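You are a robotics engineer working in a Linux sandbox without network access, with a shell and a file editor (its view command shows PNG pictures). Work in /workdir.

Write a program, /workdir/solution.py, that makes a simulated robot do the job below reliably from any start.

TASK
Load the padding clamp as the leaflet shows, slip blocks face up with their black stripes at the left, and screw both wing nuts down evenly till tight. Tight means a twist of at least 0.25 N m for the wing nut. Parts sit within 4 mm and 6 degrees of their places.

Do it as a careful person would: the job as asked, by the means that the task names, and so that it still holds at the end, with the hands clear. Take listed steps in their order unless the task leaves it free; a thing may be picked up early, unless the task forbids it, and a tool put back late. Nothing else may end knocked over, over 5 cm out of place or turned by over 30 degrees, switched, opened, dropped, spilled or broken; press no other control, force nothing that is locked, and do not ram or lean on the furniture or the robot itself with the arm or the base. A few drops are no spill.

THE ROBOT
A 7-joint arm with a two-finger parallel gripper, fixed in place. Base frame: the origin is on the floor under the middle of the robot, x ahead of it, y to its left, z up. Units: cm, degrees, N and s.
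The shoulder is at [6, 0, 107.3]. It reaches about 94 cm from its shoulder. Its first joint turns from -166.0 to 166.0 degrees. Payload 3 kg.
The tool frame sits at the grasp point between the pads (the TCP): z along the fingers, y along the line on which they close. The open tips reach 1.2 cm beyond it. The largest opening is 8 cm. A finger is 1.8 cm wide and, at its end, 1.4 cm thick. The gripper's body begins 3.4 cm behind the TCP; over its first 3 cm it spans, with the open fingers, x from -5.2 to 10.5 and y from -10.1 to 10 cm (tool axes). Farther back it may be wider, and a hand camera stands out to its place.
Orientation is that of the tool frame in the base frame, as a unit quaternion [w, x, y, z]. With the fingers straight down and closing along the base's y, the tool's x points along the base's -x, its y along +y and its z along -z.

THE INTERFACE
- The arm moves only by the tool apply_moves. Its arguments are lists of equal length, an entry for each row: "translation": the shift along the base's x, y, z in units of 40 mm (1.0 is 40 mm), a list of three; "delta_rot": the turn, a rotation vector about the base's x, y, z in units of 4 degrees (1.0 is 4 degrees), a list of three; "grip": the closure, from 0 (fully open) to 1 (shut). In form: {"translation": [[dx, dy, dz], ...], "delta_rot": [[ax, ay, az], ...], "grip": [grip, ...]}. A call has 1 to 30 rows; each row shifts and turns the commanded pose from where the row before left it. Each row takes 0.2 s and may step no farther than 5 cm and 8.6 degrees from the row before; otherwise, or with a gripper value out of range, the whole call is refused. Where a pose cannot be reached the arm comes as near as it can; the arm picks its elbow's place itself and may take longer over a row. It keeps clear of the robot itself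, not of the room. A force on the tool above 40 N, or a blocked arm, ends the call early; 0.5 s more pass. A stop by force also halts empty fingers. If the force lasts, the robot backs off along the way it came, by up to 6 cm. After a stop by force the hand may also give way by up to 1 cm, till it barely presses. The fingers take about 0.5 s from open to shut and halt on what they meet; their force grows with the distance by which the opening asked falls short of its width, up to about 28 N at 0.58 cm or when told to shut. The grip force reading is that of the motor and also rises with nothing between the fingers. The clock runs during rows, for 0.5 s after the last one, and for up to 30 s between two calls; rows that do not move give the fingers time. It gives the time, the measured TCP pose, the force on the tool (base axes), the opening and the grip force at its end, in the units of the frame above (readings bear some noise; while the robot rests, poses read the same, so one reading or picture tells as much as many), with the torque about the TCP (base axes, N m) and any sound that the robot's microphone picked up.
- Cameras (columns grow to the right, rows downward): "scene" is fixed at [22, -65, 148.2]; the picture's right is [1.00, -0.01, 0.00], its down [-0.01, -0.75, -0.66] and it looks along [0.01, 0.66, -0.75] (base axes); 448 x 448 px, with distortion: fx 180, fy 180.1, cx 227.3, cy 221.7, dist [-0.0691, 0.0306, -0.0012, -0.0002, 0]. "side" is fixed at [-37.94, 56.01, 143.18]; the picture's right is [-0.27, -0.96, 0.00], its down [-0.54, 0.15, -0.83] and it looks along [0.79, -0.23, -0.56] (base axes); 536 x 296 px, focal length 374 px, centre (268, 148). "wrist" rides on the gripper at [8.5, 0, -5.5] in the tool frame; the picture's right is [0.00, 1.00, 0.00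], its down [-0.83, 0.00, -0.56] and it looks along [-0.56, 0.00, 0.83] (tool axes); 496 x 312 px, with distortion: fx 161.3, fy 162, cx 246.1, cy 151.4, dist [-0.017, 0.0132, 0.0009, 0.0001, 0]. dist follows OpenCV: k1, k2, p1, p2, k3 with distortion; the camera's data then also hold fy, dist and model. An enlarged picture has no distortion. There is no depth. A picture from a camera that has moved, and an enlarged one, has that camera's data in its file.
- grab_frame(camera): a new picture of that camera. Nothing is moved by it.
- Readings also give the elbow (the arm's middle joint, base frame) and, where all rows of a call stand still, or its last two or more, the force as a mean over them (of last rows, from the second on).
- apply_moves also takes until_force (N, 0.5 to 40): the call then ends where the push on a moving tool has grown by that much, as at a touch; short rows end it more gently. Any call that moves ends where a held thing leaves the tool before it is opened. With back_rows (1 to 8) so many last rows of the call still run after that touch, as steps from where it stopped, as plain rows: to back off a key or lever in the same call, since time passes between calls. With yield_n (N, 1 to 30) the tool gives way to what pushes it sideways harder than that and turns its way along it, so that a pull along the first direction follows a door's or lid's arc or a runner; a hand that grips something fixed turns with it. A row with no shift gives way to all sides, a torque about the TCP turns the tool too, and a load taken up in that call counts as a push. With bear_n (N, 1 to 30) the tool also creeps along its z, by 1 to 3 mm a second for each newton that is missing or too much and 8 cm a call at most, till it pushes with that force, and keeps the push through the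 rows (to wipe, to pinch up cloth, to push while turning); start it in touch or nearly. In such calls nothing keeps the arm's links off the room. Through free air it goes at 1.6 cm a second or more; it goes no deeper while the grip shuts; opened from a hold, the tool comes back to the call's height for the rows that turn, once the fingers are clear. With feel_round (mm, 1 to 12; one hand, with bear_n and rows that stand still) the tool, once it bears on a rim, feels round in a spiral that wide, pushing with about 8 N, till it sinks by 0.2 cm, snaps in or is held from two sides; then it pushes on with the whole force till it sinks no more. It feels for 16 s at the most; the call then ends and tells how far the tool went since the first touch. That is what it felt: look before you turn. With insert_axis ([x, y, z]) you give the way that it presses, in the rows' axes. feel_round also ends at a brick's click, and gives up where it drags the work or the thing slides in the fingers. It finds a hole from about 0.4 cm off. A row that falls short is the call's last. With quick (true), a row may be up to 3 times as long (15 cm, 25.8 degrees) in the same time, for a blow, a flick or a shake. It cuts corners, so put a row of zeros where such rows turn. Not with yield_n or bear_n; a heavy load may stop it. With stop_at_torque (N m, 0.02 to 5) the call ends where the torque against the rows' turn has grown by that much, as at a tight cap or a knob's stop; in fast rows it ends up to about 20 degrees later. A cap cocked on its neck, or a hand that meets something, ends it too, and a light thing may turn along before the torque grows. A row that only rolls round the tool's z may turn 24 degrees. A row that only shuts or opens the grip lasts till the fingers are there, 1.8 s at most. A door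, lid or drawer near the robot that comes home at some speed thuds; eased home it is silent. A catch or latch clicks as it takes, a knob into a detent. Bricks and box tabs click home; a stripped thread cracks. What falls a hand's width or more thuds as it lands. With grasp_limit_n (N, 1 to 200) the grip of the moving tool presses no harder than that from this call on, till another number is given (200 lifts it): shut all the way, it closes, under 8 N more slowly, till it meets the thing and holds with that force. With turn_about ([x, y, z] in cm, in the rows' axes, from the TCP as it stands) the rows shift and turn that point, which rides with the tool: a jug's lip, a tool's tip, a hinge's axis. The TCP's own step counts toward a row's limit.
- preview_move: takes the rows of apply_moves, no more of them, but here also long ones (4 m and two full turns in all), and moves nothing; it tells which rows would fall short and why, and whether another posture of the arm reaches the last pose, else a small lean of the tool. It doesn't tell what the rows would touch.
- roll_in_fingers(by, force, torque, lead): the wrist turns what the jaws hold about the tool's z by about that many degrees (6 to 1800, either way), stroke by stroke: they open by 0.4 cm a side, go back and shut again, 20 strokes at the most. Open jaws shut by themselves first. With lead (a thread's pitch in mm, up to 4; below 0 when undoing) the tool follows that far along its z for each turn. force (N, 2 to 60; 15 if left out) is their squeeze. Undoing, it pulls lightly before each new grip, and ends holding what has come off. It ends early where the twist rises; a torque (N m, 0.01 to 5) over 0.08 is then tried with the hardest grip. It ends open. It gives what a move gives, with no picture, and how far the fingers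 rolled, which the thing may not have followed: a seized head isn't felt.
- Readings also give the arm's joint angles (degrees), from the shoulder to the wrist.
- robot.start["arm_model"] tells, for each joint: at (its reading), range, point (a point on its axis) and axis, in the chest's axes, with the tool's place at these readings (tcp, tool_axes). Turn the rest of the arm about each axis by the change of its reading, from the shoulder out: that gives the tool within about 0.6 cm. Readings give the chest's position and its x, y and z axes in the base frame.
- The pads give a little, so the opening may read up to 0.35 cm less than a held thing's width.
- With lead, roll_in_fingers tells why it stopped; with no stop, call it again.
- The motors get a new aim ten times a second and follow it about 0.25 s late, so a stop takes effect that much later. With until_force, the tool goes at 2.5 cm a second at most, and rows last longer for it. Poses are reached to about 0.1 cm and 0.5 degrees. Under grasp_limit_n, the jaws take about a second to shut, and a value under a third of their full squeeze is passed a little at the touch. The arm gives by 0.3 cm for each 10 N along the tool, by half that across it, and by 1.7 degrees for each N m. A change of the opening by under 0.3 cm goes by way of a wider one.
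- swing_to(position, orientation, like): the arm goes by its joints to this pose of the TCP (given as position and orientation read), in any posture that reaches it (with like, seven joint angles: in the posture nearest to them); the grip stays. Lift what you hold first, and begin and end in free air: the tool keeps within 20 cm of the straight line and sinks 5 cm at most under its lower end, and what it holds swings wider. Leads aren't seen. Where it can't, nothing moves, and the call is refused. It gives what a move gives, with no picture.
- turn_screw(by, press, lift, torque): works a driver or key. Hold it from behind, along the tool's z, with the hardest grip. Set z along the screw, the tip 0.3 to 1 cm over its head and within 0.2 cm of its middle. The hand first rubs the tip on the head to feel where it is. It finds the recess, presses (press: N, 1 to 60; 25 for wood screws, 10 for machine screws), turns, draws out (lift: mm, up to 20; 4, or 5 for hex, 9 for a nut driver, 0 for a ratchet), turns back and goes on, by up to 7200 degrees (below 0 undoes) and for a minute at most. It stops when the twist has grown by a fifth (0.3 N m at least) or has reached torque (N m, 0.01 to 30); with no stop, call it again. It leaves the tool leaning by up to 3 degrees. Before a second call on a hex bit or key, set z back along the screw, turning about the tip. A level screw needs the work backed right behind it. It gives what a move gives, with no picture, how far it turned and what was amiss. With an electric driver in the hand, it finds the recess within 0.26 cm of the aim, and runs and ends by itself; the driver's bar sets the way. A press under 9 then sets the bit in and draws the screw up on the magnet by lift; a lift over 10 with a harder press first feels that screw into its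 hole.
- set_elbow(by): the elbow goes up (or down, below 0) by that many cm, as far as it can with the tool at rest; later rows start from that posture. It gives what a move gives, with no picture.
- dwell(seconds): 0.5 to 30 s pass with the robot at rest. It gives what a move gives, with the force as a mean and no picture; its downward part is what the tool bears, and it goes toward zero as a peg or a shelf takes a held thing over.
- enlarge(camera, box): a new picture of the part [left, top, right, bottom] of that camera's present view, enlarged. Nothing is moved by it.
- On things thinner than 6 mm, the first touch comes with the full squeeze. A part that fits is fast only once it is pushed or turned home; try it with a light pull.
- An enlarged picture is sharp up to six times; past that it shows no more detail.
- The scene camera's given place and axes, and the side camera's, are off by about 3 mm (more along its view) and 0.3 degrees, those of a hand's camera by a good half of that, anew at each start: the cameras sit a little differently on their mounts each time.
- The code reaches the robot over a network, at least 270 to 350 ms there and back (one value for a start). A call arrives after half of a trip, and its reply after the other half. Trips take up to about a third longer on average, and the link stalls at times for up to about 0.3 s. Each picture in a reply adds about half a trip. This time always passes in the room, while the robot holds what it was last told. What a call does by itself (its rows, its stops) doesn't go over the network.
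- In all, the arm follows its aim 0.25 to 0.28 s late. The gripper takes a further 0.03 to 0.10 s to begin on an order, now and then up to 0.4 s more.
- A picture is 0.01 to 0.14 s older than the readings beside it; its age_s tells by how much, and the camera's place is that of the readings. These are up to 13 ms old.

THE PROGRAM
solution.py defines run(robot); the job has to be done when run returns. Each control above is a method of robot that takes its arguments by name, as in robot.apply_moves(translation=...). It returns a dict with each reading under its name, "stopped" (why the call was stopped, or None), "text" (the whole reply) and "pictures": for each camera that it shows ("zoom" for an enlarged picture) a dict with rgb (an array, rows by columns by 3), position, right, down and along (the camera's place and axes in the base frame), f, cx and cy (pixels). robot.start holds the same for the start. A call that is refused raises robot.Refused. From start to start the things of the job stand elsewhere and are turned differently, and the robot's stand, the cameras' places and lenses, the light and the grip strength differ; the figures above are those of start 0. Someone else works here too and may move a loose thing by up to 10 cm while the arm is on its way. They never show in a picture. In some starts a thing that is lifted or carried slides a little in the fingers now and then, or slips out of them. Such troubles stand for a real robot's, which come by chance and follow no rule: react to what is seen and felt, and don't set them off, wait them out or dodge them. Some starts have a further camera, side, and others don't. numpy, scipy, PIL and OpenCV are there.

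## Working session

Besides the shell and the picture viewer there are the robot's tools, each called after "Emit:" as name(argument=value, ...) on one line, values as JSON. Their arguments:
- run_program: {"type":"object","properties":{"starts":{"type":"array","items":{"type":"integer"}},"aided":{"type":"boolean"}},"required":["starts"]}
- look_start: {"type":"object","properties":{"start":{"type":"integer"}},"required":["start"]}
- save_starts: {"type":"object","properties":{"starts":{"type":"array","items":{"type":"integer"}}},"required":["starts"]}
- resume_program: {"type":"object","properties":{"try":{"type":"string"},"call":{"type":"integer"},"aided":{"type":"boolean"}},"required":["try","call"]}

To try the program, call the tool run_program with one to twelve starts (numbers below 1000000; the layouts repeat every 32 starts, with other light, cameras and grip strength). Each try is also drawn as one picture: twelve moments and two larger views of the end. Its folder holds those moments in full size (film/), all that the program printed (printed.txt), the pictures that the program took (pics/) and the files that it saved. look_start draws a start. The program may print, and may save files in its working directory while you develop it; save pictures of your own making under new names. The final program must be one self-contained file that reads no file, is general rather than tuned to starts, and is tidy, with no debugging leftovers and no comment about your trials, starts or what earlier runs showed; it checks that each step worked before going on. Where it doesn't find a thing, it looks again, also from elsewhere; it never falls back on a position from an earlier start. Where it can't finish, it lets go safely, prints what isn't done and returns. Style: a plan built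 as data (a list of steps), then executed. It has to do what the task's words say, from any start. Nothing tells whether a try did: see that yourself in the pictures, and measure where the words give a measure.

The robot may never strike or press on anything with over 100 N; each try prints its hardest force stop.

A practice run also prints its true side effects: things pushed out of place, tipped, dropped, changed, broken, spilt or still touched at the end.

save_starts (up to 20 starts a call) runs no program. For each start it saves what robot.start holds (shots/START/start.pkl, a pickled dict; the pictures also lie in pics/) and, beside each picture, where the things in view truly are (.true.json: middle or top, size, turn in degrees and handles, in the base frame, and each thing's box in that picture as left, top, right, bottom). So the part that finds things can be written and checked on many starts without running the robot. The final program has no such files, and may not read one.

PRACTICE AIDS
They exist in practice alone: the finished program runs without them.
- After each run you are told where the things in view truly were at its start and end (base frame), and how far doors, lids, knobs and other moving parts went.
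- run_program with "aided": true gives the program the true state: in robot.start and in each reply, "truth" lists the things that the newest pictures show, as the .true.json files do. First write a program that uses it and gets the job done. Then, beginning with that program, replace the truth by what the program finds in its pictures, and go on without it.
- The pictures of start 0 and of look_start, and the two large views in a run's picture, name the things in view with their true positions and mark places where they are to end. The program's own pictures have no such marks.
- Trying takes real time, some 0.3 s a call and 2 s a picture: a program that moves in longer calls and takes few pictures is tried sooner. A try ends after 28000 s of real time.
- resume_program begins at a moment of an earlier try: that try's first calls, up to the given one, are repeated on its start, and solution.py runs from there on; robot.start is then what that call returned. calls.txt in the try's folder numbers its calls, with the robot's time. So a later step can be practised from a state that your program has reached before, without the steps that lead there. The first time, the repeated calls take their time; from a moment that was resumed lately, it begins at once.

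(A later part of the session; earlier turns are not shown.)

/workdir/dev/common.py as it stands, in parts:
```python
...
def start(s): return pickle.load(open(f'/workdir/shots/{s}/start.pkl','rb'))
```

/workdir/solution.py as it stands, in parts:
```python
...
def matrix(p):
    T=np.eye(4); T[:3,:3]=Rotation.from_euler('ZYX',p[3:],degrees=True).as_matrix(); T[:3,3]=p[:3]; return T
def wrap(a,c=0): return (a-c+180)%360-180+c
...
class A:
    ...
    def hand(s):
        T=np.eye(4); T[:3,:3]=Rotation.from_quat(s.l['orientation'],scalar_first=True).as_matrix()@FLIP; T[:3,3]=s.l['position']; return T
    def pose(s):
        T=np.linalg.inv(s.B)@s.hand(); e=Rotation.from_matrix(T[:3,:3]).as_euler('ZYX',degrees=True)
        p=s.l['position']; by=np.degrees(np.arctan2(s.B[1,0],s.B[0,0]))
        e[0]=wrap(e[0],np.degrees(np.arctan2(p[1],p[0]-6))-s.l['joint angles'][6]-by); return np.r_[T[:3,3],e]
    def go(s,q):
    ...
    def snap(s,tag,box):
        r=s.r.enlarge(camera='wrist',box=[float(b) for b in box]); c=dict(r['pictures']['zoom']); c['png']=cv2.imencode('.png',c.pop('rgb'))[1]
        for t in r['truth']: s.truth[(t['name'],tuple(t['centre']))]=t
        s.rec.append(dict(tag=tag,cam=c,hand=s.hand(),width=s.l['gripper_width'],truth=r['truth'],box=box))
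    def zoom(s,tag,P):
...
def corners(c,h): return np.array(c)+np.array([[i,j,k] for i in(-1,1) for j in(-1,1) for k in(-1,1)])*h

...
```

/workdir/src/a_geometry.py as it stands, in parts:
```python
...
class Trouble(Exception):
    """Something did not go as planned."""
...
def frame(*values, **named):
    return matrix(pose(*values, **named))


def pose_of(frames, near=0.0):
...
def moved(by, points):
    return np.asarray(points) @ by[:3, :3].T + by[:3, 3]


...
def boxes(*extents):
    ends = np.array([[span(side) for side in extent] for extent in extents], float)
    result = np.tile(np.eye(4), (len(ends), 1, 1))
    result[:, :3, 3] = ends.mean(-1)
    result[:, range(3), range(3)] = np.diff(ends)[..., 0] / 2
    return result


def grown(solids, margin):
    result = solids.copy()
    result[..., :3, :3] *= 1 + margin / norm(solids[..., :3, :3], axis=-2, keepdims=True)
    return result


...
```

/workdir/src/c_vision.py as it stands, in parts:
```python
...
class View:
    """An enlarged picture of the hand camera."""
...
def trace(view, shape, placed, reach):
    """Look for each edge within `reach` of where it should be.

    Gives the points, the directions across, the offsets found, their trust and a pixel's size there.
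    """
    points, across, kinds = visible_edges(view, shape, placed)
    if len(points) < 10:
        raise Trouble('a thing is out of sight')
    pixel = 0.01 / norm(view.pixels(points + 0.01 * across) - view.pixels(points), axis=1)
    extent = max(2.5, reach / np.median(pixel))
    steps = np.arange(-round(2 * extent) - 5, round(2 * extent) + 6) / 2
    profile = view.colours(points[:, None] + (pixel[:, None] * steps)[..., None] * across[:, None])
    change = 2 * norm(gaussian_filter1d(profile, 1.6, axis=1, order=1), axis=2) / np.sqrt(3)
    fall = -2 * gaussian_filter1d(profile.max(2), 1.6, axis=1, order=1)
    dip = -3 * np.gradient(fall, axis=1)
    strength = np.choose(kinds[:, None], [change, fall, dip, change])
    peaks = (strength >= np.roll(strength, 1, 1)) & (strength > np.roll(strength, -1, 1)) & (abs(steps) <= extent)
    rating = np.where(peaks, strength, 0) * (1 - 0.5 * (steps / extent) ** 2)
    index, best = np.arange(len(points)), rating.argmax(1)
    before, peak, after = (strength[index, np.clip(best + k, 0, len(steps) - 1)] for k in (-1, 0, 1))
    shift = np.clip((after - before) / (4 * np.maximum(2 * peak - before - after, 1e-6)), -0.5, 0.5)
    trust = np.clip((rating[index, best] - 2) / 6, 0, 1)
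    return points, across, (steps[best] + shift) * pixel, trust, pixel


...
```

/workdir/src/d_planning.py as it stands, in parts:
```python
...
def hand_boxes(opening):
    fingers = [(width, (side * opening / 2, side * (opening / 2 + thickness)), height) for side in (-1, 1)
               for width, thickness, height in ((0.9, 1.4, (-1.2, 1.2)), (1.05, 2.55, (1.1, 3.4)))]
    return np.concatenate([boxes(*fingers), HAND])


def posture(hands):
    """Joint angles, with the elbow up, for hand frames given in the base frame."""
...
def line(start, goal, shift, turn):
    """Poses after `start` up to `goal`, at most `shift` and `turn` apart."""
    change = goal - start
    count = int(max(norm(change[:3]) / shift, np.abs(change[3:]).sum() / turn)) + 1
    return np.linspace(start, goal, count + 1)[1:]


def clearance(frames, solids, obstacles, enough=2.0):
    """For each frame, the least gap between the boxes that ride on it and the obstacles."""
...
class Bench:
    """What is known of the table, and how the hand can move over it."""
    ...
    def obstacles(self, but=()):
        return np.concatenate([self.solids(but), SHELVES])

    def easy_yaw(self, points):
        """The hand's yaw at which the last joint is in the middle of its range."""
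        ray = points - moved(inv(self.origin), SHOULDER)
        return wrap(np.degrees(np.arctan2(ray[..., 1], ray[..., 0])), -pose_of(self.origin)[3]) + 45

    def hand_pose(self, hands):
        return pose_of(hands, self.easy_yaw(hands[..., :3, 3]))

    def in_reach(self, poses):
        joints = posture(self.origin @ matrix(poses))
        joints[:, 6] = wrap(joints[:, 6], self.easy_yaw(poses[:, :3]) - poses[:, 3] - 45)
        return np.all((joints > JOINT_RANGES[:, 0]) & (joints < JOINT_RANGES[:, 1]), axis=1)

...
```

View /workdir/dev/m1.png

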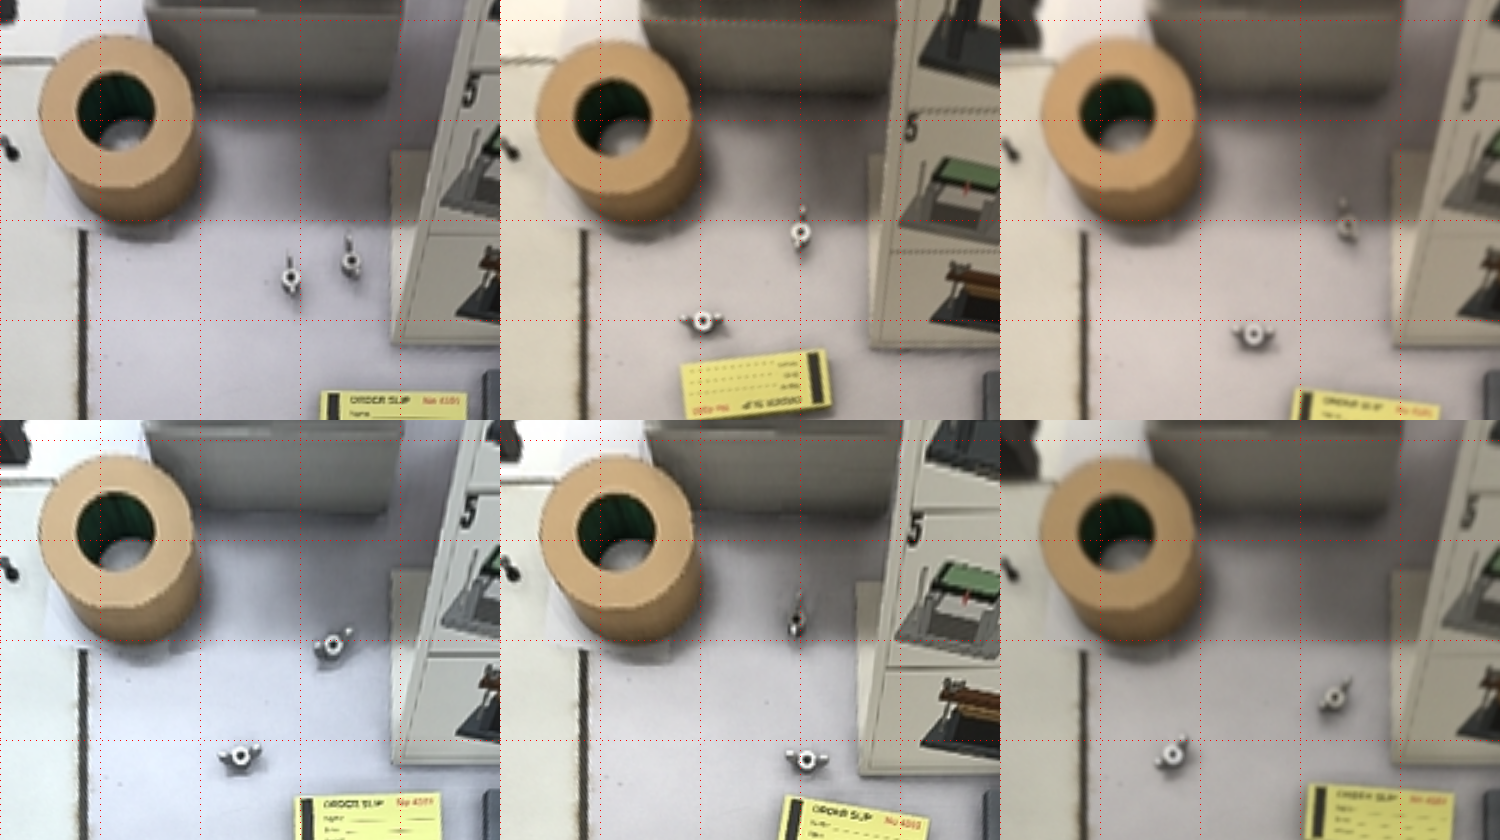

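```bash
cd /workdir && cat > src/e_arm.py <<'E'


# ---------------------------------------------------------------- moving

TOOL_AXES = np.diag([-1.0, 1.0, -1.0])


class Arm:
    """The robot's controls, in the bench's frame."""

    def __init__(self, robot, bench):
        self.robot, self.bench, self.reading = robot, bench, robot.start
        self.opening = self.width
        self.lens = robot.start['pictures']['wrist']
        camera = np.eye(4)
        camera[:3] = np.transpose([self.lens[key] for key in ('right', 'down', 'along', 'position')])
        self.mount = inv(bench.origin @ self.hand) @ camera

    @property
    def hand(self):
        hand = frame(*self.reading['position'])
        hand[:3, :3] = Rotation.from_quat(np.roll(self.reading['orientation'], -1)).as_matrix() @ TOOL_AXES
        return inv(self.bench.origin) @ hand

    @property
    def pose(self):
        hand = self.hand
        return pose_of(hand, self.bench.easy_yaw(hand[:3, 3]) - 45 - self.reading['joint angles'][6])

    @property
    def width(self):
        return self.reading['gripper_width']

    def play(self, poses, turning=True, **options):
        """Run through the poses, a row each. Tells whether a stop that was asked for has come."""
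        hands = self.bench.origin @ matrix([self.pose, *poses])
        shifts = np.diff(hands[:, :3, 3], axis=0) / 4
        turns = hands[1:, :3, :3] @ np.swapaxes(hands[:-1, :3, :3], 1, 2)
        turns = Rotation.from_matrix(turns).as_rotvec(degrees=True) / 4 * turning
        closure = float(np.clip(1 - self.opening / 8, 0, 1))
        for rows in np.array_split(range(len(poses)), (len(poses) + 29) // 30):
            self.reading = self.robot.apply_moves(translation=shifts[rows].tolist(), delta_rot=turns[rows].tolist(),
                                                  grip=[closure] * len(rows), **options)
            stop = self.reading['stopped']
            if stop and 'asked' in stop:
                return True
            if stop:
                raise Trouble(stop)
        return False

    def move(self, *goals, shift=4.0, turn=8.0, **options):
        poses = [step for leg in zip([self.pose, *goals], goals) if norm(leg[1] - leg[0]) > 1e-3
                 for step in line(*leg, shift, turn)]
        turning = np.abs(np.subtract(goals, self.pose))[:, 3:].max() > 0.25
        stopped = self.play([*poses, goals[-1]], turning, **options)
        if not options and norm((self.pose - goals[-1]) / [1, 1, 1, 4, 4, 4]) > 1:
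            raise Trouble('the arm fell short')
        return stopped

    def settle(self, goal):
        """Come down to a pose in small steps, each of which corrects what the last one missed."""
        for height in (0.3, 0.15, 0):
            self.move(goal + pose(z=height))

    def lower(self, height, force):
        """Go straight down to a height, or to a touch."""
        goal = self.pose
        goal[2] = height
        return self.move(goal, shift=0.4, until_force=force)

    def jaws(self, opening):
        self.opening = opening
        self.play([self.pose] * 3, turning=False)

    def ease_elbow(self):
        """Bring a strayed elbow back up. Needs free air round the hand."""
        if abs(self.reading['joint angles'][2]) > 12:
            joints = posture((self.bench.origin @ self.hand)[None])[0]
            joints[6] = wrap(joints[6], -45)
            with suppress(self.robot.Refused):
                self.reading = self.robot.swing_to(position=self.reading['position'],
                                                   orientation=self.reading['orientation'], like=joints.tolist())

    def look(self, points, blinds):
        """An enlarged picture of the points."""
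        camera, lens = self.hand @ self.mount, self.lens
        pixels = View(lens['rgb'], lens['f'], np.array([lens['cx'], lens['cy']]), camera, blinds).pixels(points)
        box = np.clip([pixels.min(0), pixels.max(0)], 0, lens['rgb'].shape[1::-1])
        if min(box[1] - box[0]) < 8:
            raise Trouble('a thing is out of sight')
        zoom = self.robot.enlarge(camera='wrist', box=box.ravel().tolist())['pictures']['zoom']
        gripper = self.hand @ grown(hand_boxes(self.width)[:5], 0.15)
        return View(np.float32(zoom['rgb']), zoom['f'], np.array([zoom['cx'], zoom['cy']]) - 0.5, camera,
                    np.concatenate([gripper, blinds]))


def viewpoint(target, distance, yaw=90.0, pitch=0.0, bearing=20.0):
    """The hand's pose from which the camera sees the target `bearing` off the fingers' direction."""
    sight = frame(-8.5, 0, 5.5, pitch=-bearing) @ frame(z=-distance)
    return pose(*(target - moved(frame(yaw=yaw, pitch=pitch), sight[:3, 3])), yaw, pitch)
E
cat > dev/spy.py <<'E'


# ================================================================ development only
import pickle as _pickle, time as _time, traceback as _tb
np.set_printoptions(precision=2, suppress=True, linewidth=220)
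def LOG(*x):
    with open('log.txt', 'a') as f: print(*x, file=f)
class Spy:
    def __init__(s, r):
        s.r = r; s.start = r.start; s.Refused = r.Refused; s.n = 0; s.truth = list(r.start.get('truth', [])); s.all = list(s.truth); s.t = 0
    def __getattr__(s, name):
        f = getattr(s.r, name)
        def call(**k):
            l = f(**k); s.n += 1; s.t = l.get('time_s', s.t)
            if name in ('enlarge', 'grab_frame') and 'truth' in l: s.truth = list(l['truth']); s.all += s.truth
            odd = {a: b for a, b in l.items() if 'heard' in a or 'reach' in a}
            if l.get('stopped') or odd: LOG('   #%d' % s.n, (l.get('stopped') or '')[:70], odd or '', l.get('wrist_force'))
            return l
        return call
def true_frames(truth, bench, name):
    return [(inv(bench.origin) @ frame(*t['centre'], t['yaw']), t.get('tilt', 0)) for t in truth if t['name'].endswith(name)]
E
cat > dev/x1.py <<'E'
def run(robot):
    r = Spy(robot); b = Bench(); a = Arm(r, b)
    c = [t for t in r.truth if t['name'] == 'padding clamp'][0]; b.origin = frame(*c['centre'][:2], 76, c['yaw']); b.fixtures = np.concatenate([CLAMP.solids, LEAFLET.solids])
    p = a.pose; p[2] = 38; a.move(p); a.move(viewpoint([-31, 2, 0], 46))
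    def nut(near):
        a.look(corners(frame(*near) @ boxes((4, 4, 4))), b.fixtures); return min(true_frames(r.truth, b, 'wing nut'), key=lambda f: norm(f[0][:3, 3] - near))
    T, tilt = nut([-39.5, 6.6, 1])
    for kind, yaw, off, op in (('tips', 90, 0, 4.8), ('hub', 0, 0, 2.5), ('hub30', 30, 0, 2.6), ('wing', 0, 1.9, 1.4)):
        for roll in (13, 18, 23):
            P = T.copy(); P[2, 3] = 0
            H = np.array([P @ frame(yaw=yaw + s) @ frame(off, 0, 1.9, roll=q * roll) for s in (0, 180) for q in (-1, 1)])
            H[:, :2, 3] += H[:, :2, 2] * .7
            Q = b.hand_pose(H); sc = b.in_reach(Q) * 1e3 + 100 * clearance(H, hand_boxes(op), b.obstacles()) - abs(Q[:, 3] - 135) / 10; q = Q[sc.argmax()]
            a.opening = op; a.move(q + pose(z=9)); a.settle(q + pose(z=2.5)); hit = a.lower(1, 2.5); z = a.pose[2]; F = a.reading['wrist_force'][2]
            a.move(a.pose + pose(z=.11)); z2 = a.pose[2]; a.jaws(0); w = a.width; a.move(a.pose + pose(z=1.5), shift=.5, until_force=30); T1, t1 = nut(T[:3, 3])
            a.lower(z2, 2); a.jaws(op); a.move(a.pose + pose(z=9)); T, tilt = nut(T[:3, 3])
            LOG(kind, roll, 'sc %.0f hit %s z %.2f %.2f F %.1f w %.2f' % (sc.max(), hit, z, z2, F, w), 'held', pose_of(T1)[:4], t1, 'after', pose_of(T)[:4], tilt, r.n)
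            if tilt > 20: return
E
cat > dev/build.sh <<'E'
#!/bin/bash
cd /workdir; cat src/*.py > solution.py; for f in "$@"; do cat dev/$f.py >> solution.py; done; python -c "import ast;ast.parse(open('/workdir/solution.py').read())"
E
chmod +x dev/build.sh; dev/build.sh spy x1
```

```text
(no output)
```

Emit:
run_program(starts=[0], aided=true)

```text
start 0: the program ran to its end; ended at 239 s after 159 calls; force stops 0; side effects: none; picture: runs/025_start0/film.png
truly, at the start (base frame, cm): yellow slip block middle [31.4, 52.1, 76.8], turned -50.0 degrees; pink slip block middle [21.8, 50.1, 76.8], turned -47.0 degrees; white slip block middle [63.9, 9.0, 76.8], turned 132.0 degrees; green slip block middle [66.6, 19.8, 76.8], turned -34.0 degrees; plywood pressing board middle [77.2, 23.0, 76.8], turned -52.0 degrees; brown clamp bar middle [37.4, 33.1, 76.7], turned -40.0 degrees; wing nut middle [35.6, 62.6, 77.0], turned 99.0 degrees; wing nut middle [24.3, 70.2, 77.0], turned 168.0 degrees; padding clamp middle [47.5, 37.6, 81.9], turned -45.0 degrees
truly, at the end (base frame, cm): yellow slip block middle [31.4, 52.1, 76.8], turned -50.0 degrees; pink slip block middle [21.8, 50.1, 76.8], turned -47.0 degrees; white slip block middle [63.9, 9.0, 76.8], turned 132.0 degrees; green slip block middle [66.6, 19.8, 76.8], turned -34.0 degrees; plywood pressing board middle [77.2, 23.0, 76.8], turned -52.0 degrees; brown clamp bar middle [37.4, 33.1, 76.7], turned -40.0 degrees; wing nut middle [35.7, 62.3, 77.0], turned 98.0 degrees; wing nut middle [25.6, 71.2, 77.0], turned -144.0 degrees; brown tape roll middle [33.1, 89.2, 78.1], turned 135.0 degrees; square white offcut middle [30.8, 89.9, 76.0], its own corners [[39.7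, 89.0, 76.0], [31.8, 98.8, 76.0], [21.9, 90.7, 76.0], [29.7, 81.0, 76.0]], 100% lying open; black plastic knob middle [24.6, 97.7, 76.7], turned 135.0 degrees; white booklet parcel middle [52.1, 85.8, 97.7], turned 131.0 degrees; white booklet parcel middle [52.0, 87.8, 79.2], turned 133.0 degrees; white booklet parcel middle [53.5, 89.1, 85.6], turned 137.0 degrees; white booklet parcel middle [55.2, 89.3, 92.0], turned 131.0 degrees; long white offcut middle [42.7, 102.7, 76.0], its own corners [[53.4, 105.8, 76.0], [49.0, 111.9, 76.0], [32.0, 99.5, 76.0], [36.4, 93.5, 76.0]], 100% lying open
```

```bash
cd /workdir; grep -v '^   #.*asked' $(ls -d runs/*/ | tail -1)log.txt
```

```text
   #8 stopped in row 8: the force on the tool changed by as much as was aske  [0.4, -0.7, 0.6]
tips 13 sc 1199 hit True z 2.06 2.16 F 0.6 w 4.09 held [ -39.6     6.65    2.6  -147.  ] 0 after [ -39.53    6.58    1.   -147.  ] 0 16
   #21 stopped in row 7: the force on the tool changed by as much as was aske  [-0.5, -0.2, -0.4]
   #26 stopped in row 5: the force on the tool changed by as much as was aske  [-0.7, 0.6, 0.1]
tips 18 sc 1199 hit True z 2.37 2.46 F -0.4 w 1.35 held [ -38.82    7.      2.9  -150.  ] 38 after [ -39.53    6.58    1.   -149.  ] 0 29
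   #34 stopped in row 6: the force on the tool changed by as much as was aske  [0.3, -0.6, 0.9]
   #39 stopped in row 5: the force on the tool changed by as much as was aske  [0.1, 0.8, 0.4]
tips 23 sc 1199 hit True z 2.62 2.76 F 0.9 w 1.05 held [ -38.25    7.28    2.8  -149.  ] 12 after [ -38.47    7.21    1.   -149.  ] 0 42
   #47 stopped in row 9: the force on the tool changed by as much as was aske  [0.3, 0.1, 0.6]
   #52 stopped in row 5: the force on the tool changed by as much as was aske  [0.1, 0.7, 0.5]
hub 13 sc 1192 hit True z 1.81 1.91 F 0.6 w 1.69 held [ -38.54    7.28    2.5  -149.  ] 8 after [ -38.54    7.28    1.   -149.  ] 0 55
   #60 stopped in row 8: the force on the tool changed by as much as was aske  [-0.1, -0.8, -0.4]
   #65 stopped in row 5: the force on the tool changed by as much as was aske  [-0.1, -0.6, 1.7]
hub 18 sc 1192 hit True z 1.99 2.10 F -0.4 w 0.30 held [ -38.61    7.5     2.3  -149.  ] 18 after [ -38.82    7.85    1.   -148.  ] 0 68
   #73 stopped in row 8: the force on the tool changed by as much as was aske  [0.6, -1.0, 0.5]
   #78 stopped in row 4: the force on the tool changed by as much as was aske  [0.3, -0.9, -0.2]
hub 23 sc 1192 hit True z 2.17 2.28 F 0.5 w 0.49 held [ -38.89    8.2     2.   -152.  ] 32 after [ -38.96    9.12    1.   -151.  ] 0 81
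   #86 stopped in row 9: the force on the tool changed by as much as was aske  [0.0, -1.1, 0.8]
   #91 stopped in row 5: the force on the tool changed by as much as was aske  [-1.1, 0.2, 0.5]
hub30 13 sc 1192 hit True z 1.82 1.93 F 0.8 w 1.58 held [ -38.96    9.12    2.6  -143.  ] 14 after [ -38.89    8.91    1.   -142.  ] 0 94
   #99 stopped in row 8: the force on the tool changed by as much as was aske  [-1.1, -0.1, 0.7]
   #104 stopped in row 5: the force on the tool changed by as much as was aske  [0.2, -0.5, 0.5]
hub30 18 sc 1193 hit True z 2.01 2.13 F 0.7 w 1.58 held [ -38.75    8.91    2.6  -134.  ] 12 after [ -38.54    8.84    1.   -134.  ] 0 107
   #112 stopped in row 8: the force on the tool changed by as much as was aske  [0.1, -0.7, 0.8]
   #117 stopped in row 5: the force on the tool changed by as much as was aske  [-0.2, -0.9, 1.7]
hub30 23 sc 1194 hit True z 2.21 2.30 F 0.8 w 0.00 held [-39.32   8.91   1.   -91.  ] 0 after [-39.39   8.98   1.   -91.  ] 0 120
   #125 stopped in row 9: the force on the tool changed by as much as was aske  [0.5, -0.5, 1.8]
wing 13 sc 1195 hit True z 1.69 1.80 F 1.8 w 0.35 held [-39.46   8.91   2.8  -92.  ] 14 after [-39.17   8.77   1.   -92.  ] 0 133
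   #138 stopped in row 9: the force on the tool changed by as much as was aske  [-0.4, -0.8, -0.1]
wing 18 sc 1195 hit True z 1.86 1.94 F -0.1 w 0.32 held [-39.17   8.77   2.8  -95.  ] 20 after [-38.82   8.56   1.   -90.  ] 0 146
   #151 stopped in row 8: the force on the tool changed by as much as was aske  [0.4, -0.1, 0.5]
   #156 stopped in row 5: the force on the tool changed by as much as was aske  [-0.8, -0.6, 0.2]
wing 23 sc 1196 hit True z 1.97 2.08 F 0.5 w 0.31 held [-38.89   8.49   2.8  -86.  ] 26 after [-39.24   8.27   1.   -99.  ] 0 159
```

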